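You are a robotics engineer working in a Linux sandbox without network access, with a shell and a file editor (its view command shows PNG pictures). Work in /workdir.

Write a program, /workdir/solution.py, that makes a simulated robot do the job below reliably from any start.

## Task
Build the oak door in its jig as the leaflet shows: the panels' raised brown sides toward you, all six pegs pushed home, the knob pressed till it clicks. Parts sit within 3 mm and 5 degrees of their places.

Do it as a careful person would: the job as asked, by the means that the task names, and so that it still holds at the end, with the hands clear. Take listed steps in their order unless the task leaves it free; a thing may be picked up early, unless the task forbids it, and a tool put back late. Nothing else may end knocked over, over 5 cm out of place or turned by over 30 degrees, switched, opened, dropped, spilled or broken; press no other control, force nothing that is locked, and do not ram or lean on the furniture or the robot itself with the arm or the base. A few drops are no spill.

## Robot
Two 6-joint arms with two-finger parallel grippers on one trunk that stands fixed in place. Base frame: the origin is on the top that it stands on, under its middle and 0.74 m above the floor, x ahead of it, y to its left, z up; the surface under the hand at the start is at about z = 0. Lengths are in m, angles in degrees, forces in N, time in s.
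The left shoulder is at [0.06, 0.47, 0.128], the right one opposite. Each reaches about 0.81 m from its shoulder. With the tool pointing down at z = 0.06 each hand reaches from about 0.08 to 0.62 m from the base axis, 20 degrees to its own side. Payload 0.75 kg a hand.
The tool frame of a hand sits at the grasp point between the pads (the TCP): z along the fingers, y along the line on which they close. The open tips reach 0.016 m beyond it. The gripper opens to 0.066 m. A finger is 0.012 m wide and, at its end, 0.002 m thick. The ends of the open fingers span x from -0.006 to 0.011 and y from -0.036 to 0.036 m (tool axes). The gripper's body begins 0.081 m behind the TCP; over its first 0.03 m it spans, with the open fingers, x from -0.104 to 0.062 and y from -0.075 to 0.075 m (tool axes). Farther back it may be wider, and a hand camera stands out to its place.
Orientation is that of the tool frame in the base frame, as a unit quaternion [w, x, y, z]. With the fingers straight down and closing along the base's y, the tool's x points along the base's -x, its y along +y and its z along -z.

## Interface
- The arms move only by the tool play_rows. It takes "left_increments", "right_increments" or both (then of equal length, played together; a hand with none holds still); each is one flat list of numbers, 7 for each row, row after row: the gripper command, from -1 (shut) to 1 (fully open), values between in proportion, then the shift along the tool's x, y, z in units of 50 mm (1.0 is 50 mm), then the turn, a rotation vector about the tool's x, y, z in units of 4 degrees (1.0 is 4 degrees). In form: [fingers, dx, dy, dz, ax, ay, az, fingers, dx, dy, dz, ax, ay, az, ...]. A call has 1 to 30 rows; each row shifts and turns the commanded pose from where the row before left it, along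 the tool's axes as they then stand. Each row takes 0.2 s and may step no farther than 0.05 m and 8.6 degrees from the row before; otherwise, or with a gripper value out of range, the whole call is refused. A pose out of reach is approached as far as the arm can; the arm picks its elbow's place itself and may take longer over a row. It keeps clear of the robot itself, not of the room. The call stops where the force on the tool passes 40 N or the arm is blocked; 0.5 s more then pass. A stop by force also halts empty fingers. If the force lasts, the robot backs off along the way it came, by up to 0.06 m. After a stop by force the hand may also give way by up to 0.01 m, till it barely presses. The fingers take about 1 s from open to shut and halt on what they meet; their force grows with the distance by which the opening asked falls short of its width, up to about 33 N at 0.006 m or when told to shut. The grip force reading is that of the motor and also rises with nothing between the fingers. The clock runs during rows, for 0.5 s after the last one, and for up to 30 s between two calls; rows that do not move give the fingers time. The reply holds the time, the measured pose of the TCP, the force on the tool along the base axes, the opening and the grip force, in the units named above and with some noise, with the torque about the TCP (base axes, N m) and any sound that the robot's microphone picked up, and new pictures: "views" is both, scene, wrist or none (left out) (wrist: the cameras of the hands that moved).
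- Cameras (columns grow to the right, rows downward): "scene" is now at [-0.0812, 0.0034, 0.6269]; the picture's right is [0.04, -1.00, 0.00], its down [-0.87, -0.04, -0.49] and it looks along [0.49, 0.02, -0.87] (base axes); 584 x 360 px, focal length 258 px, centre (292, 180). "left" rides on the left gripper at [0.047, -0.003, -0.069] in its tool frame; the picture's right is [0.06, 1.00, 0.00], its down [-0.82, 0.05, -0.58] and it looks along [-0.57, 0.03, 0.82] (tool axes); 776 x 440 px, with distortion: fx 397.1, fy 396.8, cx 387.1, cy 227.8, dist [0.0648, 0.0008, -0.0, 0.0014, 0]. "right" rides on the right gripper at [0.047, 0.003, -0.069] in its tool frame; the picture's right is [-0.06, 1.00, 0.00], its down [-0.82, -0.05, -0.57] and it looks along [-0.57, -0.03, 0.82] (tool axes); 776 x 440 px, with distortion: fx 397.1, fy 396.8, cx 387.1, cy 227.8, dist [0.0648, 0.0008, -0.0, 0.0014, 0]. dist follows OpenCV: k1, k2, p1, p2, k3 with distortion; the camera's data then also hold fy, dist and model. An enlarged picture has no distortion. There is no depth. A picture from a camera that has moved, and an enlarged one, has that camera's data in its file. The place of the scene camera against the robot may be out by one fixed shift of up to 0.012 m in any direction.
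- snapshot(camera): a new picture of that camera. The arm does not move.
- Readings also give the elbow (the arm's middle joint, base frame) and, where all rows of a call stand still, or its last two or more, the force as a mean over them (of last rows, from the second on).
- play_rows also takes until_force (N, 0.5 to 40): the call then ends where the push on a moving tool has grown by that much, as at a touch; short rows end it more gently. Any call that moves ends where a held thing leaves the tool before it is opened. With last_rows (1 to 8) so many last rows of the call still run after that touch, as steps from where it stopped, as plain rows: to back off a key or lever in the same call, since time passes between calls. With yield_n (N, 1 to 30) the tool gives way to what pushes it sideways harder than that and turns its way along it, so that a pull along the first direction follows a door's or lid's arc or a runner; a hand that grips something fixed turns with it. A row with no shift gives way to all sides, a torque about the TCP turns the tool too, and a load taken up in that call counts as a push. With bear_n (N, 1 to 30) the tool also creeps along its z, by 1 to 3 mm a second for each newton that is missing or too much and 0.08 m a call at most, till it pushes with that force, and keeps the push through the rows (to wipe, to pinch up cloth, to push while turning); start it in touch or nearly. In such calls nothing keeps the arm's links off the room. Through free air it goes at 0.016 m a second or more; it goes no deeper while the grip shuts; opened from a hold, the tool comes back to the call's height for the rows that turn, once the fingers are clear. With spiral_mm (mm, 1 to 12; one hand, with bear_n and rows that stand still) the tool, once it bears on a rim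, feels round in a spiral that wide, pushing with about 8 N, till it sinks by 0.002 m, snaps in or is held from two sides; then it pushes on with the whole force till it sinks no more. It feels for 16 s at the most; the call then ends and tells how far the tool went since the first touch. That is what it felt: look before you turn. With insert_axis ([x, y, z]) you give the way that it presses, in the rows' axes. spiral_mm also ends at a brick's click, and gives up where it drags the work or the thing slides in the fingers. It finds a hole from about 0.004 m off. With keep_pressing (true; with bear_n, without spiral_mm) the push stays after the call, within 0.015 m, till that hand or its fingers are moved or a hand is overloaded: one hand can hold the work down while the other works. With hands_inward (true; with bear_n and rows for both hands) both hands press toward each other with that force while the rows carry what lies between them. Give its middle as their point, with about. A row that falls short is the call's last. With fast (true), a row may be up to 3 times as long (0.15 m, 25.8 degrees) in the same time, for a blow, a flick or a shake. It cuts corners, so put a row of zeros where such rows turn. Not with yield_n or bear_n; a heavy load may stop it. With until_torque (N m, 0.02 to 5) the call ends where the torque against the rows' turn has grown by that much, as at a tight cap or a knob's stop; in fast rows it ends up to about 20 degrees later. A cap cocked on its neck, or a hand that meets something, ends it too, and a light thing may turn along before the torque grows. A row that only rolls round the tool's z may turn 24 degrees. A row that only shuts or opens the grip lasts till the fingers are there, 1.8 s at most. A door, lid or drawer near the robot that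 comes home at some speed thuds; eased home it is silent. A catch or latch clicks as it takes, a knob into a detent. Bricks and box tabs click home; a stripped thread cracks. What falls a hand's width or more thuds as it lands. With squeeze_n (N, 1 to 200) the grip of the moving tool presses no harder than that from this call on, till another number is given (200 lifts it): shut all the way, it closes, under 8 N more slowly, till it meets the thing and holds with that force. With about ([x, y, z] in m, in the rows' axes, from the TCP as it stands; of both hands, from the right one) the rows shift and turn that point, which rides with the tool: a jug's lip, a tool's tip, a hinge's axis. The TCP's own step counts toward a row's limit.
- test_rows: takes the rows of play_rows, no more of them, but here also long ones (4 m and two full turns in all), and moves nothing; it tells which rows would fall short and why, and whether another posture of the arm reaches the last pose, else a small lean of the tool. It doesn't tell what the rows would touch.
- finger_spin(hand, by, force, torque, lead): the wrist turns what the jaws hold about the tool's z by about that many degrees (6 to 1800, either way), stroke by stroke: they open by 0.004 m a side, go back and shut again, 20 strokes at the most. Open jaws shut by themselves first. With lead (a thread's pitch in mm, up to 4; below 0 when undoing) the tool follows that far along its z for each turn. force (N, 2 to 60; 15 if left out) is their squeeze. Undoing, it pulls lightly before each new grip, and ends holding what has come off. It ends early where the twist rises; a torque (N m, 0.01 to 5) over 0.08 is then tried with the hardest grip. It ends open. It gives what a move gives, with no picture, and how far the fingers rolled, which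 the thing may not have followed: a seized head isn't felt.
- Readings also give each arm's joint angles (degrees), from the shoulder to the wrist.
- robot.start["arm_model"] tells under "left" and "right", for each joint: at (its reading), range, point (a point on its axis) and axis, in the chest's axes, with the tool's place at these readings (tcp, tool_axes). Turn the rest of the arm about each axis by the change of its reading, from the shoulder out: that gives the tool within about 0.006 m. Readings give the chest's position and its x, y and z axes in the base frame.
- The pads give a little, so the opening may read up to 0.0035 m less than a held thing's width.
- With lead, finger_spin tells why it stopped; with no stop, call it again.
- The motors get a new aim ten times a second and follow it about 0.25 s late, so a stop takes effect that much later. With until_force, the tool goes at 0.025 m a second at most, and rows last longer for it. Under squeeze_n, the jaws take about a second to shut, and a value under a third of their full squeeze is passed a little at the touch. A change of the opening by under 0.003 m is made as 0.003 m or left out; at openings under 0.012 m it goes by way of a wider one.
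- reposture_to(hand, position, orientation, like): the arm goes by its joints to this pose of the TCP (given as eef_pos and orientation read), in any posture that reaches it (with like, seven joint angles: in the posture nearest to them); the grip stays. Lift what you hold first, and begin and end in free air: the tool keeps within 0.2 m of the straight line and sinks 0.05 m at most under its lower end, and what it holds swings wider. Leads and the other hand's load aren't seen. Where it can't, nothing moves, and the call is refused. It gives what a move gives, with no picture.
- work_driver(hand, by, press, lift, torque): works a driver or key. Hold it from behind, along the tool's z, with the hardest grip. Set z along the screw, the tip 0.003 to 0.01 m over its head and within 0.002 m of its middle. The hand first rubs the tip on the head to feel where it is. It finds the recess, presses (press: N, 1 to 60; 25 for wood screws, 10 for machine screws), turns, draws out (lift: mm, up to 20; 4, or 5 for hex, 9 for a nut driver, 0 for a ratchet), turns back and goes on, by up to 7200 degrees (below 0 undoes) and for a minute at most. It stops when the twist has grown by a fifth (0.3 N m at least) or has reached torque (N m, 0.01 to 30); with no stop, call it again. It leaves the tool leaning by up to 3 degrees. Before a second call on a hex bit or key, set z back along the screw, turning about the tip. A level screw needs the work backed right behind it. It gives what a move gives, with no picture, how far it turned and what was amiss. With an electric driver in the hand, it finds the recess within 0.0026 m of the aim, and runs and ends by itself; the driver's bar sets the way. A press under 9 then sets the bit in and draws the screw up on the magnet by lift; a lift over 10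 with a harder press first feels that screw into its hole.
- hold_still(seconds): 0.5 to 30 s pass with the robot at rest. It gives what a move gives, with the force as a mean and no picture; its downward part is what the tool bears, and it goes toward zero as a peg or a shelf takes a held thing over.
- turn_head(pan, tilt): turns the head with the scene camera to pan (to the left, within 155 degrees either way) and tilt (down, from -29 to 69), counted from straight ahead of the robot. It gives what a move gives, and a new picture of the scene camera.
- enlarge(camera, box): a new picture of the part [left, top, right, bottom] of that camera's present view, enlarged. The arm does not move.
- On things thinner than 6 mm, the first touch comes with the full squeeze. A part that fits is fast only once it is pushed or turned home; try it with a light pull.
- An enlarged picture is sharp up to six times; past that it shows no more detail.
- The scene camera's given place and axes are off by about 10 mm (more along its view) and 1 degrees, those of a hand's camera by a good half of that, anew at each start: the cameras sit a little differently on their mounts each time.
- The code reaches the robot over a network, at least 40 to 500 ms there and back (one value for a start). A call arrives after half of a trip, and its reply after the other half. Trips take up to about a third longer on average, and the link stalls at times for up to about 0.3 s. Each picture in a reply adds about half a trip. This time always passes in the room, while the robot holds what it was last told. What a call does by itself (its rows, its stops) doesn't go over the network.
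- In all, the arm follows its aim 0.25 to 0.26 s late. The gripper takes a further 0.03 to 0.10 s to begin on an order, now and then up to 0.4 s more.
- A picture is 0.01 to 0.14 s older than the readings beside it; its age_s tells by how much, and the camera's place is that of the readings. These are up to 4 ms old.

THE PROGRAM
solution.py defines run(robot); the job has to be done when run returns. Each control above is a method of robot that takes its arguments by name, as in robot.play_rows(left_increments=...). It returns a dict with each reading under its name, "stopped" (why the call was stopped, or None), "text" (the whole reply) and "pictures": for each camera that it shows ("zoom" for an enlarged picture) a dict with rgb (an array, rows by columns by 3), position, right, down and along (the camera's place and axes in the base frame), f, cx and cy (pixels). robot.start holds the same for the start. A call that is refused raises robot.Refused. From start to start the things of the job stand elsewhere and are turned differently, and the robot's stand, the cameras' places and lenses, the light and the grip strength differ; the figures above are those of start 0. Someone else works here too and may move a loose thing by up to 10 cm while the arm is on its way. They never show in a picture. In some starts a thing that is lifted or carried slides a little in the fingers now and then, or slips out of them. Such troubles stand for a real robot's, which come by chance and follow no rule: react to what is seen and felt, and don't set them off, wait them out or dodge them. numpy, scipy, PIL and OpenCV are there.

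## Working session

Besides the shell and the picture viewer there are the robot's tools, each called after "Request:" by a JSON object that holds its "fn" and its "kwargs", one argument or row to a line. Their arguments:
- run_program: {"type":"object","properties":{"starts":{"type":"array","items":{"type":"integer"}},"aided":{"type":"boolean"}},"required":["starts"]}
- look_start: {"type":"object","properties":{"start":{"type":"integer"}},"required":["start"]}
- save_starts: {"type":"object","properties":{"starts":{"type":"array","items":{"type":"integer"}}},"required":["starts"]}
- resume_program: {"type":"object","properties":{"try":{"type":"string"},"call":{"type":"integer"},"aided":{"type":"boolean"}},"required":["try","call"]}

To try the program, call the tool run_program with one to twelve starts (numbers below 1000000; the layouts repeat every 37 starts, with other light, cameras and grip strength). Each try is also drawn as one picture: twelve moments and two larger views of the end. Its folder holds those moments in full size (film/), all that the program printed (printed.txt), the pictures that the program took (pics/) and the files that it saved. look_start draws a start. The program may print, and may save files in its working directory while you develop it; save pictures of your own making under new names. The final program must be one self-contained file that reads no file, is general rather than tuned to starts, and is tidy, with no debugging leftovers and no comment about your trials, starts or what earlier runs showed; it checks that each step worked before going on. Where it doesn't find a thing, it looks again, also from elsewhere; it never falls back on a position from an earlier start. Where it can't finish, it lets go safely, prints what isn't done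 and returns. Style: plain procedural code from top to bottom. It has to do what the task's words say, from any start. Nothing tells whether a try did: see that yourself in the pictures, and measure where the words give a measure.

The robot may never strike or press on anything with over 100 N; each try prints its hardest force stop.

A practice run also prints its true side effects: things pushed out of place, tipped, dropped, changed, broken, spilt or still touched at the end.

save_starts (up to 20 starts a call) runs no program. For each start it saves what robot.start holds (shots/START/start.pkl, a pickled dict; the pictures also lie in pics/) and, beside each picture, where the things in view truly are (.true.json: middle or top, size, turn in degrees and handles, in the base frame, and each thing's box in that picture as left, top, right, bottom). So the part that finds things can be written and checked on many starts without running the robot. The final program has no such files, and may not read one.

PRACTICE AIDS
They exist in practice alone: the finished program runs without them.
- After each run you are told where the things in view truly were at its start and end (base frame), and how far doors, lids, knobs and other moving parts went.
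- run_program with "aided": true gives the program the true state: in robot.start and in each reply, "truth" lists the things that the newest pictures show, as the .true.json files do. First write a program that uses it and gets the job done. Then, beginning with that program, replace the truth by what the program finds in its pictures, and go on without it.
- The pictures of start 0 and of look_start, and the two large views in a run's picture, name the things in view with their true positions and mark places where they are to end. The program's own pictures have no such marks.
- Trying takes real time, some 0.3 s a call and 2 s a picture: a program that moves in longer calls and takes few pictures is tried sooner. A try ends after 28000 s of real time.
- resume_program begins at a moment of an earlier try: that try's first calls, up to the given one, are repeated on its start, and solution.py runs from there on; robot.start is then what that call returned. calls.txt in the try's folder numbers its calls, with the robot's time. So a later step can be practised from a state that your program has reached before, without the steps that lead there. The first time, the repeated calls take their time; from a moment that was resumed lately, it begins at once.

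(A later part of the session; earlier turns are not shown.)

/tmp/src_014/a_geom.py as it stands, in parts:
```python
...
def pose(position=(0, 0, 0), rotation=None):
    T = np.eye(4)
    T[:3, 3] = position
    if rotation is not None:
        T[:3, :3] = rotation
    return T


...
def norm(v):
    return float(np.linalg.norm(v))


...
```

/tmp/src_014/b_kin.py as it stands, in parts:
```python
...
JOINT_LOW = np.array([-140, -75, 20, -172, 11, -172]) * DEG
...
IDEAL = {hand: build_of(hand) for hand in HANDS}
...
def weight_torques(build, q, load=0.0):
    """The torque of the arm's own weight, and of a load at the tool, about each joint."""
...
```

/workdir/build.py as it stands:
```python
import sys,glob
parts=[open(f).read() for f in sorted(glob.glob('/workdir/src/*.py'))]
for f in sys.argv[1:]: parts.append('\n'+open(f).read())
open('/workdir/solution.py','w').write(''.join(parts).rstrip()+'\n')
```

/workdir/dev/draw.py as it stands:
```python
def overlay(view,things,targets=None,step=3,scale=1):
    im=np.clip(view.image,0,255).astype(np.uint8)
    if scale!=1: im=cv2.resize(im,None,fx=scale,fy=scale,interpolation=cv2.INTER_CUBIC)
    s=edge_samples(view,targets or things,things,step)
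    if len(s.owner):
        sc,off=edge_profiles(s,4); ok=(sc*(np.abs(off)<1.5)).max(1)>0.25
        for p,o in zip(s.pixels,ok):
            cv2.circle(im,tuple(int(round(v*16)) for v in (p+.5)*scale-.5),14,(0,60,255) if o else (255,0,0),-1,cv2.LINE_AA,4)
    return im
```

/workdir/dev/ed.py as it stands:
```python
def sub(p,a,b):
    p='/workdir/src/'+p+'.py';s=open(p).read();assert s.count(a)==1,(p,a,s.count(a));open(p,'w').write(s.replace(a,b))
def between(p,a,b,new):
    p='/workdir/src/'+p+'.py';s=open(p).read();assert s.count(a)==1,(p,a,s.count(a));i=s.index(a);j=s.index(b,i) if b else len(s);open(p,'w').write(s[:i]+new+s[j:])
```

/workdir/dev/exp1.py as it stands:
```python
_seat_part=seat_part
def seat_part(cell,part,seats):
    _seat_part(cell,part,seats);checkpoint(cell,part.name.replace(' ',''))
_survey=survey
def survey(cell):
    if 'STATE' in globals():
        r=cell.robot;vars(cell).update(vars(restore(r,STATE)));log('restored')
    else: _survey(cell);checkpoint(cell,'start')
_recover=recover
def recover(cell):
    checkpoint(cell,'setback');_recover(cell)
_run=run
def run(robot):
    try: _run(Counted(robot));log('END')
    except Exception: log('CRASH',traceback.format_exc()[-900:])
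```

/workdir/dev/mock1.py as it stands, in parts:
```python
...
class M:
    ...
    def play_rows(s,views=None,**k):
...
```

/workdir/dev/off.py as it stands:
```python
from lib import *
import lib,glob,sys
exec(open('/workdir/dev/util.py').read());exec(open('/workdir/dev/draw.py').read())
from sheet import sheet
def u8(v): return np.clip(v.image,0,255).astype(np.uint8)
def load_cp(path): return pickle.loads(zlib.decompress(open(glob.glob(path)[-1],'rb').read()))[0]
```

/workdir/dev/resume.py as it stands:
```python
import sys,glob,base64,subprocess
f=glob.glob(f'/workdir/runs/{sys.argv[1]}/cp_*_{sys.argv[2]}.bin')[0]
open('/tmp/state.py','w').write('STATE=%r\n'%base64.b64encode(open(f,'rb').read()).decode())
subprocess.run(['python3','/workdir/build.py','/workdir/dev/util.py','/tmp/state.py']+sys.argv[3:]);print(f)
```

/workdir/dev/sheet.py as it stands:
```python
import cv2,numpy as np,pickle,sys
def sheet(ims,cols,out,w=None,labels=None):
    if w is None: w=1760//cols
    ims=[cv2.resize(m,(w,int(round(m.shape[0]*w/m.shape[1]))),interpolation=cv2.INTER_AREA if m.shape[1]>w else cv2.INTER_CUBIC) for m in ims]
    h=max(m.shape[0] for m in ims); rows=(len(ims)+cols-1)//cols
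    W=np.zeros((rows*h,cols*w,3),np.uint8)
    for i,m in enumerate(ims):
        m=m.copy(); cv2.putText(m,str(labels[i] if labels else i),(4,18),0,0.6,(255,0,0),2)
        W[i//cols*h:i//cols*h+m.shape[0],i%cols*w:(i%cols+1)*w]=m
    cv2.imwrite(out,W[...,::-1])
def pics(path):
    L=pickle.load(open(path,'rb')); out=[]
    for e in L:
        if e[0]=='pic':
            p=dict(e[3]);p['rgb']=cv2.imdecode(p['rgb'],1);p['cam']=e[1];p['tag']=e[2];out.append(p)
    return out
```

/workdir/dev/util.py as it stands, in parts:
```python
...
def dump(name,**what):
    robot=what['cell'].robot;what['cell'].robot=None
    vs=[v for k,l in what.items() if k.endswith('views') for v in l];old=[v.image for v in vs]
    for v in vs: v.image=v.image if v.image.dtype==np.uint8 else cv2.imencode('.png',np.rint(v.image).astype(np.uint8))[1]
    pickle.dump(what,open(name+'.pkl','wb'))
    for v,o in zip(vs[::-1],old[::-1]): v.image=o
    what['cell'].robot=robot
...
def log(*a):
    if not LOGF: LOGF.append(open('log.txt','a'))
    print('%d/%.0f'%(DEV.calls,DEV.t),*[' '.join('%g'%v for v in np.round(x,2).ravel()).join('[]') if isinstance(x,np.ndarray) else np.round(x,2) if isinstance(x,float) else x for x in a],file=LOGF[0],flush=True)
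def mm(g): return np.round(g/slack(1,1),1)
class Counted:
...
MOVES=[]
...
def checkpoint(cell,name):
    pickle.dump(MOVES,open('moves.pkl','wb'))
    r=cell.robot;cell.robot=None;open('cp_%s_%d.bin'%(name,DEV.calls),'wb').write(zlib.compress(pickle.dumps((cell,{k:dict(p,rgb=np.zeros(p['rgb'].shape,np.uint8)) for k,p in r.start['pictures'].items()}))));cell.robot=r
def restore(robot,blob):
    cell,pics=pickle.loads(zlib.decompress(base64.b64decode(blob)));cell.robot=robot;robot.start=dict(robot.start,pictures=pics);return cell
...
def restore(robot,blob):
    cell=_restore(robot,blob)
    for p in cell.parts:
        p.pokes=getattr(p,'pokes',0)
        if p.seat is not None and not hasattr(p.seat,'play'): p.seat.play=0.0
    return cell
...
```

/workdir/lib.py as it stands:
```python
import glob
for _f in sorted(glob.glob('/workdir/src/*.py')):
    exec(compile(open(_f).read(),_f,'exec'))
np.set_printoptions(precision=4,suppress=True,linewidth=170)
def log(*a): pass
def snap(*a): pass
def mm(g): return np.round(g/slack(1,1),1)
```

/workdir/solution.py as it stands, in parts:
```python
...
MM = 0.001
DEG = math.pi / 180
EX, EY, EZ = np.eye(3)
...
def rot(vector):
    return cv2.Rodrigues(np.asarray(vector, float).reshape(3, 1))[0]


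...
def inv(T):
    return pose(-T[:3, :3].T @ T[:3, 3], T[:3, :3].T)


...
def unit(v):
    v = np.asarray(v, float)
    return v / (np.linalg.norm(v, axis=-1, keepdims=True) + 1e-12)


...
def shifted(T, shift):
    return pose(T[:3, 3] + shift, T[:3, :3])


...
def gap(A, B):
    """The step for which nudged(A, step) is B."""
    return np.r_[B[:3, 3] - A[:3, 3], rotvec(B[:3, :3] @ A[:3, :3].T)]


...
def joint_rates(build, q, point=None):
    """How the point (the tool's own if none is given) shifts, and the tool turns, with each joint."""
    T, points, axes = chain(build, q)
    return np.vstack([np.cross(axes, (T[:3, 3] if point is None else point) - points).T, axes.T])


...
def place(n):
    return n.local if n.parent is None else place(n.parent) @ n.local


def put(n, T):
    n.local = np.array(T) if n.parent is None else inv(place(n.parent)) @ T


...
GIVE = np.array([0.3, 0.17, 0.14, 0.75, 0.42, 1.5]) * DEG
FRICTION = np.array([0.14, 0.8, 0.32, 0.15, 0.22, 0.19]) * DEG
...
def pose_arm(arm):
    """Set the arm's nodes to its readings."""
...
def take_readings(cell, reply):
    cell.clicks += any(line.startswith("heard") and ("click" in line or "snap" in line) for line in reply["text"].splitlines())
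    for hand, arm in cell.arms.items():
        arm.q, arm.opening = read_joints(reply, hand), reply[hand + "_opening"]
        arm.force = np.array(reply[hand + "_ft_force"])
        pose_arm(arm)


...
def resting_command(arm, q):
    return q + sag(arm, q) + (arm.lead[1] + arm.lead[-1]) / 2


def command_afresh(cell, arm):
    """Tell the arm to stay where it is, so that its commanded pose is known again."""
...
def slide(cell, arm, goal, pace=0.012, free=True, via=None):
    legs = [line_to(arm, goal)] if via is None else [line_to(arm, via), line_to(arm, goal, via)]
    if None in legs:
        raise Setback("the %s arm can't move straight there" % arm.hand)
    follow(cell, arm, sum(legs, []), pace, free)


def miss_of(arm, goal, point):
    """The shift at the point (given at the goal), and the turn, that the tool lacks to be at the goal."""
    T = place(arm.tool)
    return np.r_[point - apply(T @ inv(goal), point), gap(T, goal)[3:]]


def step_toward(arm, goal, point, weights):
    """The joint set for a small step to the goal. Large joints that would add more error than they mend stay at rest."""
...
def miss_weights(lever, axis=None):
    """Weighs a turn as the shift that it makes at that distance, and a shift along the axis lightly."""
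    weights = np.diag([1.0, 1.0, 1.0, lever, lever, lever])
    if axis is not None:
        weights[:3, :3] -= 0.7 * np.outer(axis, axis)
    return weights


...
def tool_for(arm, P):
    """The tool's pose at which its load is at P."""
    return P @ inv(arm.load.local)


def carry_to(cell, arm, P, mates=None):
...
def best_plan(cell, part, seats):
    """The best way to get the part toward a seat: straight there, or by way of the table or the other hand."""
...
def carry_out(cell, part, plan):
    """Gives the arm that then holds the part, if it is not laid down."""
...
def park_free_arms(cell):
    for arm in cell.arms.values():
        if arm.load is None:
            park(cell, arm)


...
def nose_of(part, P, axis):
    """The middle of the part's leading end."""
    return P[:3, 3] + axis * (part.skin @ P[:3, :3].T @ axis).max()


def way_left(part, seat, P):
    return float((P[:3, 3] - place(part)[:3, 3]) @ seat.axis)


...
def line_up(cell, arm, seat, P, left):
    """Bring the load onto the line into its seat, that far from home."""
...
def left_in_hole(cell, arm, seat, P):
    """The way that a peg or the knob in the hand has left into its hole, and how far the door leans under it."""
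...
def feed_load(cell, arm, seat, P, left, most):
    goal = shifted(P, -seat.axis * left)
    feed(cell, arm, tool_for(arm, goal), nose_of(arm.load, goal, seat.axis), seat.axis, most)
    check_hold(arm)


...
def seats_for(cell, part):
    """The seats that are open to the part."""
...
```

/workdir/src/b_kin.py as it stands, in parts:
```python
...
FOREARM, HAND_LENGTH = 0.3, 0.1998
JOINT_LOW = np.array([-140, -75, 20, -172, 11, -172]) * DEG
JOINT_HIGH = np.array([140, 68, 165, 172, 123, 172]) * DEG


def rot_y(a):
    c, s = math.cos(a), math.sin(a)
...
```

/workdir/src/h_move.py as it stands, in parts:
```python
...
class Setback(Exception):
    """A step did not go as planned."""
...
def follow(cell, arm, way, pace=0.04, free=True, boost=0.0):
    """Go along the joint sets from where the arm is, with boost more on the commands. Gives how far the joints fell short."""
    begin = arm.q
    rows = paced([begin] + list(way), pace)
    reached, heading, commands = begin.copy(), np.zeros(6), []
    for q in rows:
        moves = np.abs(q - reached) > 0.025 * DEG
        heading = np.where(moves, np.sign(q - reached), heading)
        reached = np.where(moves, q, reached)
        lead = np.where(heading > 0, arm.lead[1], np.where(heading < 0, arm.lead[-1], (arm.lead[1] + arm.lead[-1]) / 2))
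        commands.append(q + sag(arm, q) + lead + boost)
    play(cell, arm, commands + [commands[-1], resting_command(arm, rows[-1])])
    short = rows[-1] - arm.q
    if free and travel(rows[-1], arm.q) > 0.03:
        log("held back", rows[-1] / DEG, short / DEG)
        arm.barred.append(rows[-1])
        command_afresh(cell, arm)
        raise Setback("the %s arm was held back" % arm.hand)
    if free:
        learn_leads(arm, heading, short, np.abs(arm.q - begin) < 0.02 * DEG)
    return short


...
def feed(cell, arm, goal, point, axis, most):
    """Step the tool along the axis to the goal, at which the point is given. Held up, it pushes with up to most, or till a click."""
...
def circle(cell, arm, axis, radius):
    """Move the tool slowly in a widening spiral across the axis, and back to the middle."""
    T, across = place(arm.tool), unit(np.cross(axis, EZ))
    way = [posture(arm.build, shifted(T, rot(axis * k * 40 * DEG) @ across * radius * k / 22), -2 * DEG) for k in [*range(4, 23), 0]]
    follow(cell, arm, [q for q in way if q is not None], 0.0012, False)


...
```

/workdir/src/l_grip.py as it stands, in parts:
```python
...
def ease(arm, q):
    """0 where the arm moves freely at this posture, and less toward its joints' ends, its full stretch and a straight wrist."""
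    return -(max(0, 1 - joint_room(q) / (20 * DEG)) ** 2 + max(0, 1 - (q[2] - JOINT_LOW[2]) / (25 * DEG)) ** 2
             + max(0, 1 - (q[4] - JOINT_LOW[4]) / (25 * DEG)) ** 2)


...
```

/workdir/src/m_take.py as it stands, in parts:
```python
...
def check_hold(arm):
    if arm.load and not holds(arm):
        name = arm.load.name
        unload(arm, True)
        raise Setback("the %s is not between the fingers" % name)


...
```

```bash
cd /workdir; cat >> dev/util.py <<'E'
LESSONS=[]
_learn=learn_leads
def learn_leads(arm,heading,short,stuck):
    LESSONS.append((DEV.calls,arm.hand,MOVES[-1][2],arm.q,heading,short,stuck,{k:v.copy() for k,v in arm.lead.items()},arm.load.mass if arm.load else 0));_learn(arm,heading,short,stuck)
    pickle.dump(LESSONS,open('lessons.pkl','wb'))
E
cat > dev/exp4.py <<'E'
def dither(cell,arm,goal,point,axis,force):
    left=miss_of(arm,goal,point)[:3]@axis;back=-axis*left
    q=step_toward(arm,shifted(goal,back),point+back,miss_weights(0.04,axis))
    rates=joint_rates(arm.build,q,point+back)[:3]
    base=resting_command(arm,q)+GIVE*(force*axis@rates)
    use=np.array([0.12,0,0.08,1,1,0]);A=miss_weights(0,axis)[:3,:3]@rates*use
    turn=use[:,None]*A.T@np.linalg.inv(A@A.T+0.015**2*np.eye(3))
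    side=unit(np.cross(axis,EZ))
    for lap in range(4):
        ks=np.arange(14*lap,14*lap+15)
        steps=np.array([turn@rot(axis*k*51*DEG)@side*(0.8+k/18)*MM for k in ks])
        moving=np.ptp(steps,axis=0)>0.12*DEG
        play(cell,arm,base+steps[1:]+FRICTION*np.sign(np.diff(steps,axis=0))*moving)
        gain=left-miss_of(arm,goal,point)[:3]@axis
        log(' dither',lap,mm(miss_of(arm,goal,point)),np.ptp(steps,axis=0)/DEG)
        if gain>2.5*MM: break
    return lap
def builtin(cell,arm,axis,force):
    a=place(arm.tool)[:3,:3].T@axis
    r=cell.robot.play_rows(**{arm.hand+'_increments':[-1,0,0,0,0,0,0]*5},bear_n=force,spiral_mm=4,insert_axis=a.tolist(),views='none')
    take_readings(cell,r);log('  builtin',[l for l in r['text'].splitlines() if 'spiral' in l or 'felt' in l or 'sank' in l][:2]);command_afresh(cell,arm)
def run(robot):
  try:
    robot=Counted(robot);cell=restore(robot,STATE);cell.ghosts=[]
    park_free_arms(cell)
    part=cell.knob;seats=seats_for(cell,part)
    for _ in range(3):
        plan=best_plan(cell,part,seats);arm=carry_out(cell,part,plan)
        if arm: break
        park_free_arms(cell)
    seat,P=plan.put.seat,plan.put.pose;part.seat,part.home=seat,P
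    carry_to(cell,arm,shifted(P,-seat.axis*seat.clear),seat.mates)
    for dy,dz in ((0,0),(0,1),(0,-1),(1,0),(-1,0),(0,0)):
      for how in ('dither2','dither4','builtin'):
       try:
        aim=shifted(P,(0,dy*MM,dz*MM))
        line_up(cell,arm,seat,aim,seat.depth+2.5*MM)
        at=mm(gap(P,place(part)))
        feed_load(cell,arm,seat,aim,-seat.play-2*MM,3)
        s0=way_left(part,seat,P);lap=None
        if s0>-5*MM:
            if how=='builtin': builtin(cell,arm,seat.axis,10)
            else: lap=dither(cell,arm,tool_for(arm,aim),nose_of(part,aim,seat.axis),seat.axis,int(how[-1]))
            feed_load(cell,arm,seat,aim,-seat.play-2*MM,6)
        s=way_left(part,seat,P)
        left,lean=left_in_hole(cell,arm,seat,P)
        tr=[t.get('centre') for t in DEV.last.get('truth',[]) if 'knob' in t['name']]
        log('TRIAL',dy,dz,how,lap,at[1:3],'s',s0/MM,s/MM,'left',left/MM,'lean',lean/MM,tr)
        if cell.clicks: return
        slide(cell,arm,shifted(place(arm.tool),-seat.axis*(lean+seat.depth-left+0.012)),0.004,free=False)
       except Setback as e: log('SETBACK',e)
  except Exception: log('CRASH',traceback.format_exc()[-900:])
E
python3 dev/resume.py 016_start14 731 dev/exp4.py; ./py 20 - <<'E'
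exec(open('solution.py').read())
cell=restore(Record(start={}),STATE);arm=cell.arms['left'];arm.q=np.array([-60,35,50,-30,30,60])*DEG;pose_arm(arm)
play=lambda c,a,cm:print(np.round((cm-cm.mean(0))[-4:]/DEG,2));log=print
T=place(arm.tool);dither(cell,arm,T,T[:3,3],EX,3)
E
```

```text
/workdir/runs/016_start14/cp_peg6_731.bin
[[ 0.3   0.   -0.45 -0.29 -0.07  0.  ]
 [-0.06  0.    0.21 -0.5  -0.41  0.  ]
 [-0.22  0.    0.29 -0.16 -0.64  0.  ]
 [-0.35  0.    0.36  0.12 -0.14  0.  ]]
 dither 0 [ 0.  0. -0.  0.  0.  0.] [0.36145674 0.         0.16936673 0.66089008 0.76219857 0.        ]
[[ 0.39  0.   -0.5  -0.31  0.08  0.  ]
 [ 0.01  0.    0.17 -0.67 -0.44  0.  ]
 [-0.23  0.    0.28 -0.35 -0.83  0.  ]
 [-0.43  0.    0.39  0.04 -0.35  0.  ]]
 dither 1 [ 0.  0. -0.  0.  0.  0.] [0.54030276 0.         0.2540241  1.02138437 1.16598682 0.        ]
[[ 0.53  0.   -0.54 -0.25  0.29  0.  ]
 [ 0.14  0.    0.12 -0.77 -0.4   0.  ]
 [-0.17  0.    0.26 -0.81 -0.96  0.  ]
 [-0.46  0.    0.41 -0.02 -0.98  0.  ]]
 dither 2 [ 0.  0. -0.  0.  0.  0.] [0.70501521 0.         0.34673912 1.39944059 1.56533884 0.        ]
[[ 0.62  0.   -0.57 -0.19  0.53  0.  ]
 [ 0.24  0.    0.07 -0.89 -0.31  0.  ]
 [-0.14  0.    0.23 -1.02 -1.07  0.  ]
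 [-0.51  0.    0.43 -0.17 -1.19  0.  ]]
 dither 3 [ 0.  0. -0.  0.  0.  0.] [0.89059514 0.         0.43417616 1.79442398 2.00765124 0.        ]
```

Request:
{"fn": "resume_program", "kwargs": {
  "try": "016_start14",
  "call": 731,
  "aided": true
}}

```text
start 14: the program ran to its end; ended at 1408 s after 68 calls; force stops 0; side effects: door knob is still touched; picture: runs/019_start14/film.png
truly, at the start (base frame, m): plain door stile middle [0.45, 0.02, 0.031], turned -90.0 degrees; knob stile middle [0.51, 0.02, 0.031], turned -90.0 degrees; end rail middle [0.142, -0.144, 0.01], turned -124.0 degrees; double-grooved rail middle [0.483, -0.296, 0.01], turned 3.0 degrees; end rail middle [0.557, -0.547, 0.01], turned 45.0 degrees; raised door panel middle [0.358, -0.5, 0.08], turned -90.0 degrees; raised door panel middle [0.433, -0.5, 0.08], turned -90.0 degrees; walnut peg middle [0.277, 0.098, 0.03], turned -90.0 degrees; walnut peg middle [0.277, 0.143, 0.03], turned -90.0 degrees; walnut peg middle [0.277, 0.188, 0.03], turned -90.0 degrees; walnut peg middle [0.277, 0.233, 0.03], turned -90.0 degrees; walnut peg middle [0.367, 0.098, 0.03], turned -90.0 degrees; walnut peg middle [0.367, 0.143, 0.03], turned -90.0 degrees; door knob middle [0.356, 0.233, 0.029], turned -90.0 degrees; door leaflet middle [0.662, -0.198, 0.133], turned -86.0 degrees
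truly, at the end (base frame, m): plain door stile middle [0.35, -0.17, 0.035], turned -90.0 degrees; knob stile middle [0.36, -0.17, 0.206], turned -90.0 degrees; end rail middle [0.355, -0.327, 0.12], turned 90.0 degrees; double-grooved rail middle [0.355, -0.17, 0.12], turned 90.0 degrees; end rail middle [0.355, -0.013, 0.12], turned -90.0 degrees; raised door panel middle [0.353, -0.091, 0.119], turned -90.0 degrees; raised door panel middle [0.353, -0.249, 0.119], turned -90.0 degrees; walnut peg middle [0.343, -0.012, 0.04], turned -90.0 degrees; walnut peg middle [0.344, -0.327, 0.04], turned -89.0 degrees; walnut peg middle [0.352, -0.17, 0.2], turned 85.0 degrees; walnut peg middle [0.351, -0.327, 0.201], turned -88.0 degrees; walnut peg middle [0.343, -0.17, 0.04], turned -90.0 degrees; walnut peg middle [0.351, -0.012, 0.199], turned -91.0 degrees; door knob middle [0.341, -0.25, 0.209], turned -84.0 degrees; door leaflet middle [0.662, -0.198, 0.133], turned -86.0 degrees
```

```bash
cd /workdir; grep -v "  fit" runs/019_start14/log.txt | awk -F/ '$1>18' | cut -c1-230
```

```text
21/1334  lined up [-1.2 -1 2.2 -0.1 -0 -0.2]
22/1335  feed 0 [24.3 -0.4 -0.6 -0.1 -0.4 0] F [-1.7 2.7 -0.4]
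23/1337  feed 0 [20.7 -0.7 -2.2 0 -0.5 0.2] F [-2.5 4.8 0.3]
24/1338  feed 0 [17.7 0.8 -0.5 -0.2 0.7 0.1] F [0.5 -5.7 1.8]
25/1340  feed 0 [15.6 0.8 -0.6 0.2 0.6 0.3] F [1.1 -10.7 1.3]
26/1341  feed 0 [12.8 0.2 -1 0.3 0.2 0.3] F [-0.5 -4.1 0]
27/1343  feed 0 [10.7 0.1 -1.6 0.3 0.2 0.4] F [0.1 -1.8 0]
28/1344  feed 0 [8.3 0 -1.2 0.3 0.1 0.5] F [-0.3 1.4 -0.2]
29/1346  feed 0 [6.1 -0.2 -1.7 0.3 0 0.7] F [-0.5 -1.6 -0.5]
30/1348  feed 0 [4.7 0.5 -2.2 0.5 -0.7 -0.3] F [-3.8 7.3 -1.1]
31/1350  feed 0 [4.4 1.1 -2.2 0.3 -0.6 -0.1] F [-4 9.9 0.1]
32/1351  feed 3 [4.3 1.2 -2.5 0.7 -0.5 -0.1] F [-1.1 -5.6 0.3]
34/1352  in hole [2.2 -0.7 2.4 -0.8 -0 -0.5] lean [5.3 0 0.1 -0 1.7 -0.1]
34/1352 TRIAL 0 0 dither2 None [-1 2.2] s -8.95 -8.95 left -2.2 lean 5.26 [[0.359, -0.171, 0.206], [0.341, -0.252, 0.21]]
37/1359   wrist [0 0.2 -0.3 -0 -0 0]
40/1364  lined up [-0.1 -0.1 5.2 -0.7 0.1 -0]
41/1366  feed 0 [24.3 -0.4 -4.4 0.2 0.1 0.1] F [-0.1 0 1.5]
42/1368  feed 0 [21.4 -0.9 -2 -0.1 -0 0.1] F [-0.9 4.6 -0.7]
43/1369  feed 0 [18.4 -1.1 -1.3 -0.2 -0.7 0.2] F [-1.1 3.8 -1.1]
44/1371  feed 0 [13.9 0.1 -0.6 -0.4 0.3 -0.1] F [-2.3 6.4 1.9]
45/1373  feed 0 [11 -0.2 -1.3 0.2 -0.3 -0] F [0.3 2.9 -0.3]
46/1374  feed 0 [8.3 -0.7 -1 -0.1 -0.3 -0] F [-1.3 8.8 0.1]
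47/1376  feed 0 [6.5 -0.6 -1.2 0.3 -0 0.1] F [-0.6 -6.6 0.4]
48/1378  feed 0 [6 -0.3 -1.4 0.1 0.1 0.3] F [-2.1 4.3 0.7]
49/1378  feed 3 [5.3 -0.3 -2.3 0.1 -0.4 0.2] F [-4.3 13.7 -1.3]
51/1379  in hole [-1.5 -1.2 2 -0.5 -2.2 -2] lean [9.1 -0 0.1 0 3.3 -0]
51/1379 TRIAL 0 0 dither4 None [-0.1 5.2] s -8.65 -8.65 left 1.51 lean 9.13 [[0.36, -0.171, 0.206], [0.341, -0.252, 0.209]]
54/1388   wrist [-0.1 -0.1 -0.1 0 -0.1 0]
57/1394  lined up [-0.7 0.5 8.1 -0.7 -0.2 -0.4]
58/1396  feed 0 [24.2 -0.2 -3.5 0.1 0.3 0.6] F [-0.6 6.7 0]
59/1399  feed 0 [21.4 1.2 -0 0.2 0.2 0.4] F [-0.4 -3.4 -0.8]
60/1400  feed 0 [19 0.5 -3.8 0.4 -0.1 0.4] F [-1.2 5.4 0.3]
61/1402  feed 0 [17.8 1.1 -0.7 -0.3 0.5 0.5] F [-0.5 2.3 -0.2]
62/1403  feed 0 [16.9 0.8 -3.2 0.2 -0.2 0.6] F [-0.5 2.1 -1.7]
63/1404  feed 3 [14 -0.5 -0.5 -0.3 0.8 0.2] F [-0.1 -5.9 1.1]
64/1405  feed 3 [10 -2.4 -3.2 0.7 -0.2 -0] F [-1.4 1.8 -0.1]
65/1406  feed 3 [6.2 -1.7 -1.6 0.3 0.6 0.3] F [-1.6 -4.5 0.8]
66/1407  feed 3 [5.2 -1.6 -3.1 0.6 -0.2 0.5] F [-4.4 4.1 0.3]
68/1408  in hole [4.1 0.9 2.8 -0.8 -0.5 -1.4] lean [4.3 0 0.1 -0 1.7 -0.2]
68/1408 TRIAL 0 0 builtin None [0.5 8.1] s -8.6 -8.6 left -4.06 lean 4.34 [[0.36, -0.17, 0.206], [0.341, -0.25, 0.209]]
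68/1408 SETBACK the left arm can't move straight there
68/1408 SETBACK the left arm can't move straight there
68/1408 SETBACK the left arm can't move straight there
68/1408 SETBACK the left arm can't move straight there
68/1408 SETBACK the left arm can't move straight there
68/1408 SETBACK the left arm can't move straight there
68/1408 SETBACK the left arm can't move straight there
68/1408 SETBACK the left arm can't move straight there
68/1408 SETBACK the left arm can't move straight there
68/1408 SETBACK the left arm can't move straight there
68/1408 SETBACK the left arm can't move straight there
68/1408 SETBACK the left arm can't move straight there
68/1408 SETBACK the left arm can't move straight there
68/1408 SETBACK the left arm can't move straight there
68/1408 SETBACK the left arm can't move straight there
68/1408 SETBACK the left arm can't move straight there
```

```bash
cd /workdir; grep "in hole" runs/018_start14/log.txt | cut -d'[' -f2 | cut -d' ' -f1-3 | tr '\n' ';'; ./py 20 - <<'E'
from off import *
for c,h,q0,q,hd,sh,st,l,m in pickle.load(open('runs/019_start14/lessons.pkl','rb')):
    f=lambda v:' '.join('%+.2f'%x for x in v[:3]/DEG)
    if c>15: print(c,'q',f(q),'want',f(q+sh-q0),'hd',hd[:3],'short',f(sh),'lead+',f(l[1]),'lead-',f(l[-1]),'tq %.1f'%weight_torques(IDEAL[h],q)[1])
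E
```

```text
-8.6 0.1 1.2;-10.6 -0.3 -1.3;-10.6 -0.6 -1.2;-10.8 -0.2 -1.5;-8.6 -0.1 1.2;-10.7 -0.5 -1.3;-10.6 -0.3 -1.4;-10.6 -0.2 -1.7;-10.6 1.1 -0.8;-9.6 0.4 4.4;-10.7 -0.5 -1.6;-10.9 -1.4 -4.8;-10.7 0.3 8.4;-10.4 -1.1 8;-10.7 -0.6 -1.7;-10.6 -0.4 -1.4;-8.9 1.7 0.8;-9.2 2.1 -0.3;-0.6 -3.6 2.7;-4.4 -2.3 -1.7;17 q -79.92 +55.50 +42.00 want +0.25 +2.70 -4.40 hd [ 1.  1. -1.] short +0.05 -0.10 +0.77 lead+ -0.05 +0.95 +0.64 lead- -0.46 -1.17 -0.13 tq 9.4
19 q -80.46 +56.67 +39.97 want -0.35 +1.24 -2.24 hd [-1.  1. -1.] short +0.08 -0.08 +0.13 lead+ -0.03 +0.88 +0.78 lead- -0.45 -1.19 +0.33 tq 9.5
20 q -80.47 +56.67 +39.78 want +0.00 +0.00 +0.00 hd [0. 0. 0.] short +0.00 -0.00 +0.19 lead+ -0.01 +0.84 +0.80 lead- -0.40 -1.20 +0.41 tq 9.5
21 q -80.46 +56.72 +39.40 want +0.00 +0.00 +0.00 hd [0. 0. 0.] short -0.00 -0.05 +0.38 lead+ -0.01 +0.84 +0.80 lead- -0.40 -1.20 +0.41 tq 9.5
38 q -81.20 +60.09 +32.91 want -0.31 +1.81 -3.76 hd [-1.  1. -1.] short +0.04 -0.28 +0.83 lead+ -0.01 +0.84 +0.80 lead- -0.40 -1.20 +0.41 tq 9.6
39 q -81.20 +60.11 +32.31 want +0.00 +0.00 +0.00 hd [0. 0. 0.] short +0.00 -0.02 +0.60 lead+ -0.00 +0.67 +1.03 lead- -0.38 -1.25 +0.83 tq 9.6
40 q -81.19 +60.12 +32.31 want +0.00 +0.00 +0.74 hd [0. 0. 1.] short -0.01 -0.00 +0.74 lead+ -0.00 +0.67 +1.03 lead- -0.38 -1.25 +0.83 tq 9.6
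53 q -81.53 +62.01 +29.48 want +0.32 +3.64 -6.48 hd [ 1.  1. -1.] short -0.19 +0.26 -0.64 lead+ -0.00 +0.67 +1.51 lead- -0.38 -1.25 +0.89 tq 9.6
55 q -82.13 +65.08 +23.86 want -0.44 +2.97 -6.29 hd [-1.  1. -1.] short +0.03 -0.38 -0.05 lead+ -0.12 +0.83 +1.39 lead- -0.41 -1.20 +0.51 tq 9.7
56 q -82.14 +65.06 +23.81 want +0.00 +0.00 -0.90 hd [ 0.  0. -1.] short +0.01 +0.02 -0.86 lead+ -0.11 +0.60 +1.38 lead- -0.39 -1.27 +0.48 tq 9.7
57 q -82.12 +65.07 +21.77 want +0.00 +0.00 -0.81 hd [ 0.  0. -1.] short -0.02 -0.01 +1.23 lead+ -0.11 +0.60 +1.23 lead- -0.39 -1.27 -0.04 tq 9.7
```

```bash
cd /workdir/dev; python3 - <<'E'
from ed import *
sub('l_grip','max(0, 1 - (q[2] - JOINT_LOW[2]) / (25 * DEG)) ** 2','max(0, (STRETCHED - q[2]) / (25 * DEG) + 0.8) ** 2')
sub('h_move','''    if free:
        learn_leads''','''    if free and arm.q[2] > STRETCHED:
        learn_leads''')
sub('b_kin','''172]) * DEG


def rot_y''','''172]) * DEG
STRETCHED = 48 * DEG


def rot_y''')
s=open('exp4.py').read()
s=s.replace("((0,0),(0,1),(0,-1),(1,0),(-1,0),(0,0))","((0,1),(0,-1),(2,1),(-2,1),(0,3),(1.5,-0.5),(-1.5,2.5))")
open('exp4.py','w').write(s)
E
cd ..; for s in 18 3 19; do ls runs/016_start$s/cp_* | xargs -n1 basename | tr '\n' ' '; echo; done; python3 dev/resume.py 016_start24 498 dev/exp4.py
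```

```text
cp_knobstile_420.bin cp_panel1_333.bin cp_panel2_383.bin cp_peg1_458.bin cp_peg2_498.bin cp_peg3_538.bin cp_peg4_578.bin cp_peg5_645.bin cp_plainstile_100.bin cp_rail1_138.bin cp_rail2_177.bin cp_rail3_279.bin cp_setback_218.bin cp_setback_647.bin cp_setback_658.bin cp_setback_669.bin cp_setback_680.bin cp_setback_691.bin cp_setback_702.bin cp_start_56.bin 
cp_knobstile_434.bin cp_panel1_343.bin cp_panel2_388.bin cp_peg1_477.bin cp_peg2_514.bin cp_peg3_553.bin cp_peg4_596.bin cp_peg5_635.bin cp_plainstile_122.bin cp_rail1_159.bin cp_rail2_203.bin cp_rail3_245.bin cp_setback_259.bin cp_setback_637.bin cp_setback_648.bin cp_setback_659.bin cp_setback_670.bin cp_setback_681.bin cp_setback_692.bin cp_start_51.bin 
cp_knobstile_411.bin cp_panel1_304.bin cp_panel2_371.bin cp_peg1_588.bin cp_peg2_628.bin cp_peg3_689.bin cp_plainstile_114.bin cp_rail1_155.bin cp_rail2_199.bin cp_rail3_239.bin cp_setback_502.bin cp_setback_691.bin cp_setback_700.bin cp_setback_709.bin cp_setback_718.bin cp_setback_727.bin cp_setback_736.bin cp_start_53.bin 
/workdir/runs/016_start24/cp_peg3_498.bin
```

Request:
{"fn": "resume_program", "kwargs": {
  "try": "016_start24",
  "call": 498,
  "aided": true
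}}

```text
start 24: the program ran to its end; ended at 1902 s after 457 calls; force stops 0; side effects: door knob is still touched; picture: runs/020_start24/film.png
truly, at the start (base frame, m): plain door stile middle [0.45, 0.17, 0.031], turned -90.0 degrees; knob stile middle [0.51, 0.17, 0.031], turned -90.0 degrees; end rail middle [0.194, -0.085, 0.01], turned 23.0 degrees; double-grooved rail middle [0.187, -0.257, 0.01], turned -29.0 degrees; end rail middle [0.487, -0.264, 0.01], turned 44.0 degrees; raised door panel middle [0.358, -0.35, 0.08], turned -90.0 degrees; raised door panel middle [0.433, -0.35, 0.08], turned -90.0 degrees; walnut peg middle [0.277, 0.248, 0.03], turned -90.0 degrees; walnut peg middle [0.277, 0.292, 0.03], turned -90.0 degrees; walnut peg middle [0.277, 0.338, 0.03], turned -90.0 degrees; walnut peg middle [0.277, 0.383, 0.03], turned -90.0 degrees; walnut peg middle [0.367, 0.247, 0.03], turned -90.0 degrees; walnut peg middle [0.367, 0.293, 0.03], turned -90.0 degrees; door knob middle [0.356, 0.383, 0.029], turned -90.0 degrees; door leaflet middle [0.68, -0.079, 0.133], turned -90.0 degrees
truly, at the end (base frame, m): plain door stile middle [0.35, -0.02, 0.035], turned 90.0 degrees; knob stile middle [0.36, -0.021, 0.205], turned -90.0 degrees; end rail middle [0.355, 0.137, 0.12], turned -90.0 degrees; double-grooved rail middle [0.355, -0.021, 0.12], turned 90.0 degrees; end rail middle [0.355, -0.178, 0.12], turned 90.0 degrees; raised door panel middle [0.353, 0.057, 0.119], turned -90.0 degrees; raised door panel middle [0.353, -0.1, 0.119], turned -90.0 degrees; walnut peg middle [0.341, -0.02, 0.04], turned -92.0 degrees; walnut peg middle [0.277, 0.292, 0.03], turned -90.0 degrees; walnut peg middle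 [0.277, 0.338, 0.03], turned -90.0 degrees; walnut peg middle [0.277, 0.383, 0.03], turned -90.0 degrees; walnut peg middle [0.34, 0.137, 0.04], turned -90.0 degrees; walnut peg middle [0.345, 0.137, 0.199], turned -93.0 degrees; door knob middle [0.309, -0.104, 0.202], turned -58.0 degrees; door leaflet middle [0.68, -0.079, 0.133], turned -90.0 degrees
```

```bash
cd /workdir; grep -e TRIAL -e CRASH -e SETB -e PLAN -e HEARD -e builtin runs/020_start24/log.txt | cut -c1-250 | sed 's/^[0-9]*\/[0-9]* //'
```

```text
PLAN knob left table False 2.5 grip 1 [-17.8 0 0] tool z [-0.13 0.09 -0.99]
PLAN knob left hole False 3.25 grip 1 [-17.8 0 0] tool z [0.84 -0.55 0]
TRIAL 0 1 dither2 None [-0.4 1.2] s -8.13 -8.13 left 1.37 lean 10.02 [[0.359, -0.02, 0.205], [0.341, -0.1, 0.208]]
TRIAL 0 1 dither4 None [-0.1 1.3] s -6.69 -6.69 left 2.74 lean 9.57 [[0.36, -0.021, 0.205], [0.34, -0.101, 0.208]]
TRIAL 0 1 builtin None [0.2 1.1] s -7.92 -7.92 left 1.51 lean 9.67 [[0.36, -0.021, 0.205], [0.341, -0.101, 0.208]]
TRIAL 0 -1 dither2 None [-0 -0.4] s -7.67 -7.67 left 1.93 lean 9.84 [[0.36, -0.021, 0.205], [0.341, -0.101, 0.208]]
TRIAL 0 -1 dither4 0 [0 -0.6] s 1.14 -7.48 left 1.78 lean 9.63 [[0.36, -0.021, 0.205], [0.342, -0.101, 0.208]]
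  builtin []
TRIAL 0 -1 builtin None [-0.5 0.7] s 1.47 -9.81 left 1.95 lean 9.78 [[0.36, -0.021, 0.205], [0.342, -0.101, 0.208]]
TRIAL 2 1 dither2 None [2.2 1.2] s -7.1 -7.1 left 2.83 lean 9.68 [[0.36, -0.02, 0.205], [0.341, -0.1, 0.208]]
TRIAL 2 1 dither4 3 [1.8 2.5] s -4.86 -7.31 left 1.84 lean 9.37 [[0.36, -0.019, 0.205], [0.342, -0.098, 0.209]]
TRIAL 2 1 builtin None [2.4 1] s -6.36 -6.36 left 2.91 lean 9.31 [[0.36, -0.019, 0.205], [0.341, -0.099, 0.208]]
TRIAL -2 1 dither2 2 [-1.5 1.9] s 2.89 -7.12 left 1.58 lean 8.22 [[0.36, -0.022, 0.205], [0.342, -0.103, 0.209]]
TRIAL -2 1 dither4 None [-1.2 1.2] s -7.45 -7.45 left 0.88 lean 7.64 [[0.36, -0.023, 0.205], [0.342, -0.104, 0.209]]
  builtin []
TRIAL -2 1 builtin None [-2.4 1] s 2.3 -2.25 left 10.18 lean 9.14 [[0.36, -0.021, 0.205], [0.332, -0.105, 0.214]]
TRIAL 0 3 dither2 3 [0.3 3.2] s 1.57 -8.07 left 0.6 lean 8.05 [[0.36, -0.02, 0.206], [0.342, -0.101, 0.21]]
TRIAL 0 3 dither4 0 [0.4 3.5] s -2.73 -6.7 left 2.66 lean 9.15 [[0.36, -0.021, 0.211], [0.341, -0.101, 0.217]]
  builtin ['stopped in row 5 (left hand): it sank and bears again, or is held from two sides; the commanded pose is now the measured one']
TRIAL 0 3 builtin None [-0.4 3.5] s 2.57 -7.73 left 2.04 lean 8.88 [[0.36, -0.022, 0.205], [0.342, -0.102, 0.209]]
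TRIAL 1.5 -0.5 dither2 3 [1.6 -1.4] s 6.76 -8.14 left 1.89 lean 8.69 [[0.36, -0.022, 0.205], [0.341, -0.102, 0.208]]
TRIAL 1.5 -0.5 dither4 1 [1.6 -0.9] s 5.19 -5.98 left 2.59 lean 8.91 [[0.359, -0.021, 0.205], [0.341, -0.101, 0.208]]
  builtin []
TRIAL 1.5 -0.5 builtin None [1.8 -4.3] s -4.72 -8.21 left 2.9 lean 9.43 [[0.36, -0.02, 0.205], [0.341, -0.1, 0.208]]
TRIAL -1.5 2.5 dither2 3 [-1.7 0.8] s 3.28 -6.4 left 2.69 lean 9.32 [[0.36, -0.021, 0.205], [0.341, -0.101, 0.208]]
TRIAL -1.5 2.5 dither4 0 [-0.7 5.3] s 7.91 2.89 left 11.99 lean 9.33 [[0.36, -0.021, 0.205], [0.332, -0.103, 0.213]]
  builtin ['stopped in row 5 (left hand): it sank and bears again, or is held from two sides; the commanded pose is now the measured one']
TRIAL -1.5 2.5 builtin None [-1.7 2.8] s 2.79 -2.04 left 9.85 lean 9.15 [[0.36, -0.021, 0.205], [0.332, -0.104, 0.207]]
```

```bash
cd /workdir/dev; python3 - <<'E'
from ed import *
between('h_move','def circle(','def set_fingers','''def feel_round(cell, arm, goal, point, axis):
    """Push lightly toward the goal and lead the point round in a widening spiral, mostly by the wrist, till it sinks."""
    left = miss_of(arm, goal, point)[:3] @ axis
    q = step_toward(arm, shifted(goal, -axis * left), point - axis * left, miss_weights(0.04, axis))
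    rates, use = joint_rates(arm.build, q, point - axis * left)[:3], np.array([0.12, 0, 0.08, 1, 1, 0])
    across = miss_weights(0, axis)[:3, :3] @ rates * use
    turns = use[:, None] * across.T @ np.linalg.inv(across @ across.T + 0.015 ** 2 * np.eye(3))
    middle = resting_command(arm, q) + GIVE * (3 * axis @ rates)
    for first in range(0, 56, 14):
        steps = np.array([turns @ rot(axis * k * 51 * DEG) @ unit(np.cross(axis, EZ)) * (0.8 + k / 18) * MM for k in range(first, first + 15)])
        play(cell, arm, middle + steps[1:] + FRICTION * np.sign(np.diff(steps, axis=0)) * (np.ptp(steps, axis=0) > 0.12 * DEG))
        log(" feel", first, mm(miss_of(arm, goal, point)))
        if left - miss_of(arm, goal, point)[:3] @ axis > 3.5 * MM:
            return


''')
between('n_seat','def feed_load(','def check_home','''def feed_load(cell, arm, seat, P, most, feel=False):
    """Feed the load toward P with up to that force, and the door with it as far as it leans."""
    goal = shifted(P, seat.axis * (seat.play + 2 * MM))
    aim = cell, arm, tool_for(arm, goal), nose_of(arm.load, goal, seat.axis), seat.axis
    if feel:
        feel_round(*aim)
    feed(*aim, most)
    check_hold(arm)


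def start_in_hole(cell, arm, seat, P):
    """Feed a peg or the knob into its hole, feeling round for it if need be, and let the door come upright again."""
    part = arm.load
    for up, aside in ((0, 0), (0, 0), (1, 0), (-1, 0), (0, 1), (0, -1)):
        aim = shifted(P, (0, aside * 2 * MM, up * 2 * MM + 0.08 * seat.play))
        line_up(cell, arm, seat, aim, seat.depth + 2.5 * MM)
        for feel in (False, True):
            feed_load(cell, arm, seat, aim, 6 if feel else 3, feel)
            left, lean = left_in_hole(cell, arm, seat, P)
            if left < seat.caught:
                if part is cell.knob and not cell.clicks:
                    feed_load(cell, arm, seat, aim, 24)
                slide(cell, arm, shifted(place(arm.tool), -seat.axis * lean), 0.003, free=False)
                return
    raise Setback("the %s won't go into its hole" % part.name)


''')
s=open('exp4.py').read()
E
cd ..; cat > dev/exp5.py <<'E'
_press_home=press_home
def press_home(cell,part,poke):
    log('POKE',part.name,poke.arm.hand,poke.pose[:3,2],part.pokes);_press_home(cell,part,poke)
_check_home=check_home
def check_home(cell,arm,part):
    _check_home(cell,arm,part)
    if part.kind=='peg' and part.pokes==0 and part.name[-1] in '14': part.done=False;part.pokes=2 if part.name[-1]=='1' else 0
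    log('HOME',part.name,part.done,[(t['name'][-5:],t.get('centre')) for t in DEV.last.get('truth',[]) if norm(np.array(t.get('centre',(9,9,9)))-place(part)[:3,3])<0.02])
E
python3 dev/resume.py 016_start18 420 dev/exp1.py dev/exp5.py
```

```text
/workdir/runs/016_start18/cp_knobstile_420.bin
```

Request:
{"fn": "resume_program", "kwargs": {
  "try": "016_start18",
  "call": 420,
  "aided": true
}}

```text
start 18: the program ran to its end; ended at 886 s after 0 calls; force stops 0; side effects: none; picture: runs/021_start18/film.png
truly, at the start (base frame, m): plain door stile middle [0.4, 0.17, 0.031], turned -90.0 degrees; knob stile middle [0.46, 0.17, 0.031], turned -90.0 degrees; end rail middle [0.454, -0.207, 0.01], turned -171.0 degrees; double-grooved rail middle [0.07, -0.267, 0.01], turned 14.0 degrees; end rail middle [0.433, -0.436, 0.01], turned 136.0 degrees; raised door panel middle [0.308, -0.35, 0.08], turned -90.0 degrees; raised door panel middle [0.383, -0.35, 0.08], turned -90.0 degrees; walnut peg middle [0.227, 0.248, 0.03], turned -90.0 degrees; walnut peg middle [0.227, 0.292, 0.03], turned -90.0 degrees; walnut peg middle [0.227, 0.338, 0.03], turned -90.0 degrees; walnut peg middle [0.227, 0.383, 0.03], turned -90.0 degrees; walnut peg middle [0.317, 0.247, 0.03], turned -90.0 degrees; walnut peg middle [0.317, 0.293, 0.03], turned -90.0 degrees; door knob middle [0.306, 0.383, 0.029], turned -90.0 degrees; door leaflet middle [0.616, -0.084, 0.133], turned -87.0 degrees
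truly, at the end (base frame, m): plain door stile middle [0.3, -0.019, 0.035], turned 90.0 degrees; knob stile middle [0.3, -0.019, 0.205], turned -90.0 degrees; end rail middle [0.3, -0.177, 0.12], turned 90.0 degrees; double-grooved rail middle [0.3, -0.019, 0.12], turned 90.0 degrees; end rail middle [0.3, 0.138, 0.12], turned -90.0 degrees; raised door panel middle [0.297, 0.06, 0.119], turned -90.0 degrees; raised door panel middle [0.298, -0.098, 0.119], turned -90.0 degrees; walnut peg middle [0.227, 0.248, 0.03], turned -90.0 degrees; walnut peg middle [0.227, 0.292, 0.03], turned -90.0 degrees; walnut peg middle [0.227, 0.338, 0.03], turned -90.0 degrees; walnut peg middle [0.227, 0.383, 0.03], turned -90.0 degrees; walnut peg middle [0.317, 0.247, 0.03], turned -90.0 degrees; walnut peg middle [0.317, 0.293, 0.03], turned -90.0 degrees; door knob middle [0.306, 0.383, 0.029], turned -90.0 degrees; door leaflet middle [0.616, -0.084, 0.133], turned -87.0 degrees
```

```bash
cd /workdir; tail -8 runs/021_start18/log.txt | cut -c1-200
```

```text
  File "solution.py", line 845, in new_cell
    arms = {hand: new_arm(hand, robot.start) for hand in HANDS}
                  ~~~~~~~^^^^^^^^^^^^^^^^^^^
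  File "solution.py", line 833, in new_arm
    given = inv(forward(IDEAL[hand], q)) @ camera_pose(start["pictures"][hand])
                                                       ~~~~~~~~~~~~~~~~~^^^^^^
KeyError: 'left'
```

```bash
cd /workdir; python3 - <<'E'
s=open('dev/exp1.py').read()
s=s.replace('''    if 'STATE' in globals():
        r=cell.robot;vars(cell).update(vars(restore(r,STATE)));log('restored')
    else: _survey(cell);checkpoint(cell,'start')
''','''    if 'STATE' not in globals(): _survey(cell);checkpoint(cell,'start')
_new_cell=new_cell
def new_cell(robot): return restore(robot,STATE) if 'STATE' in globals() else _new_cell(robot)
''')
open('dev/exp1.py','w').write(s)
E
python3 dev/resume.py 016_start18 420 dev/exp1.py dev/exp5.py
```

```text
/workdir/runs/016_start18/cp_knobstile_420.bin
```

Request:
{"fn": "resume_program", "kwargs": {
  "try": "016_start18",
  "call": 420,
  "aided": true
}}

```text
start 18: the program ran to its end; ended at 2521 s after 750 calls; force stops 0; side effects: none; picture: runs/022_start18/film.png
truly, at the start (base frame, m): plain door stile middle [0.4, 0.17, 0.031], turned -90.0 degrees; knob stile middle [0.46, 0.17, 0.031], turned -90.0 degrees; end rail middle [0.454, -0.207, 0.01], turned -171.0 degrees; double-grooved rail middle [0.07, -0.267, 0.01], turned 14.0 degrees; end rail middle [0.433, -0.436, 0.01], turned 136.0 degrees; raised door panel middle [0.308, -0.35, 0.08], turned -90.0 degrees; raised door panel middle [0.383, -0.35, 0.08], turned -90.0 degrees; walnut peg middle [0.227, 0.248, 0.03], turned -90.0 degrees; walnut peg middle [0.227, 0.292, 0.03], turned -90.0 degrees; walnut peg middle [0.227, 0.338, 0.03], turned -90.0 degrees; walnut peg middle [0.227, 0.383, 0.03], turned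 -90.0 degrees; walnut peg middle [0.317, 0.247, 0.03], turned -90.0 degrees; walnut peg middle [0.317, 0.293, 0.03], turned -90.0 degrees; door knob middle [0.306, 0.383, 0.029], turned -90.0 degrees; door leaflet middle [0.616, -0.084, 0.133], turned -87.0 degrees
truly, at the end (base frame, m): plain door stile middle [0.3, -0.019, 0.035], turned 90.0 degrees; knob stile middle [0.3, -0.019, 0.205], turned -90.0 degrees; end rail middle [0.3, -0.177, 0.12], turned 90.0 degrees; double-grooved rail middle [0.3, -0.019, 0.12], turned 90.0 degrees; end rail middle [0.3, 0.138, 0.12], turned -90.0 degrees; raised door panel middle [0.298, 0.06, 0.119], turned -90.0 degrees; raised door panel middle [0.298, -0.097, 0.119], turned -90.0 degrees; walnut peg middle [0.293, 0.138, 0.04], turned -90.0 degrees; walnut peg middle [0.293, -0.177, 0.04], turned -93.0 degrees; walnut peg middle [0.293, -0.176, 0.199], turned -100.0 degrees; walnut peg middle [0.292, -0.018, 0.199], turned 85.0 degrees; walnut peg middle [0.292, -0.019, 0.04], turned -92.0 degrees; walnut peg middle [0.292, 0.139, 0.199], turned -90.0 degrees; door knob middle [0.283, -0.099, 0.207], turned -90.0 degrees
Setback: the peg 1 won't come out
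Setback: the peg 1 won't come out
Setback: the peg 4 has moved
Setback: the right arm was held back
Setback: the peg 5 has moved
Setback: the peg 6 has moved
Setback: the knob won't come out
The door is built.
```

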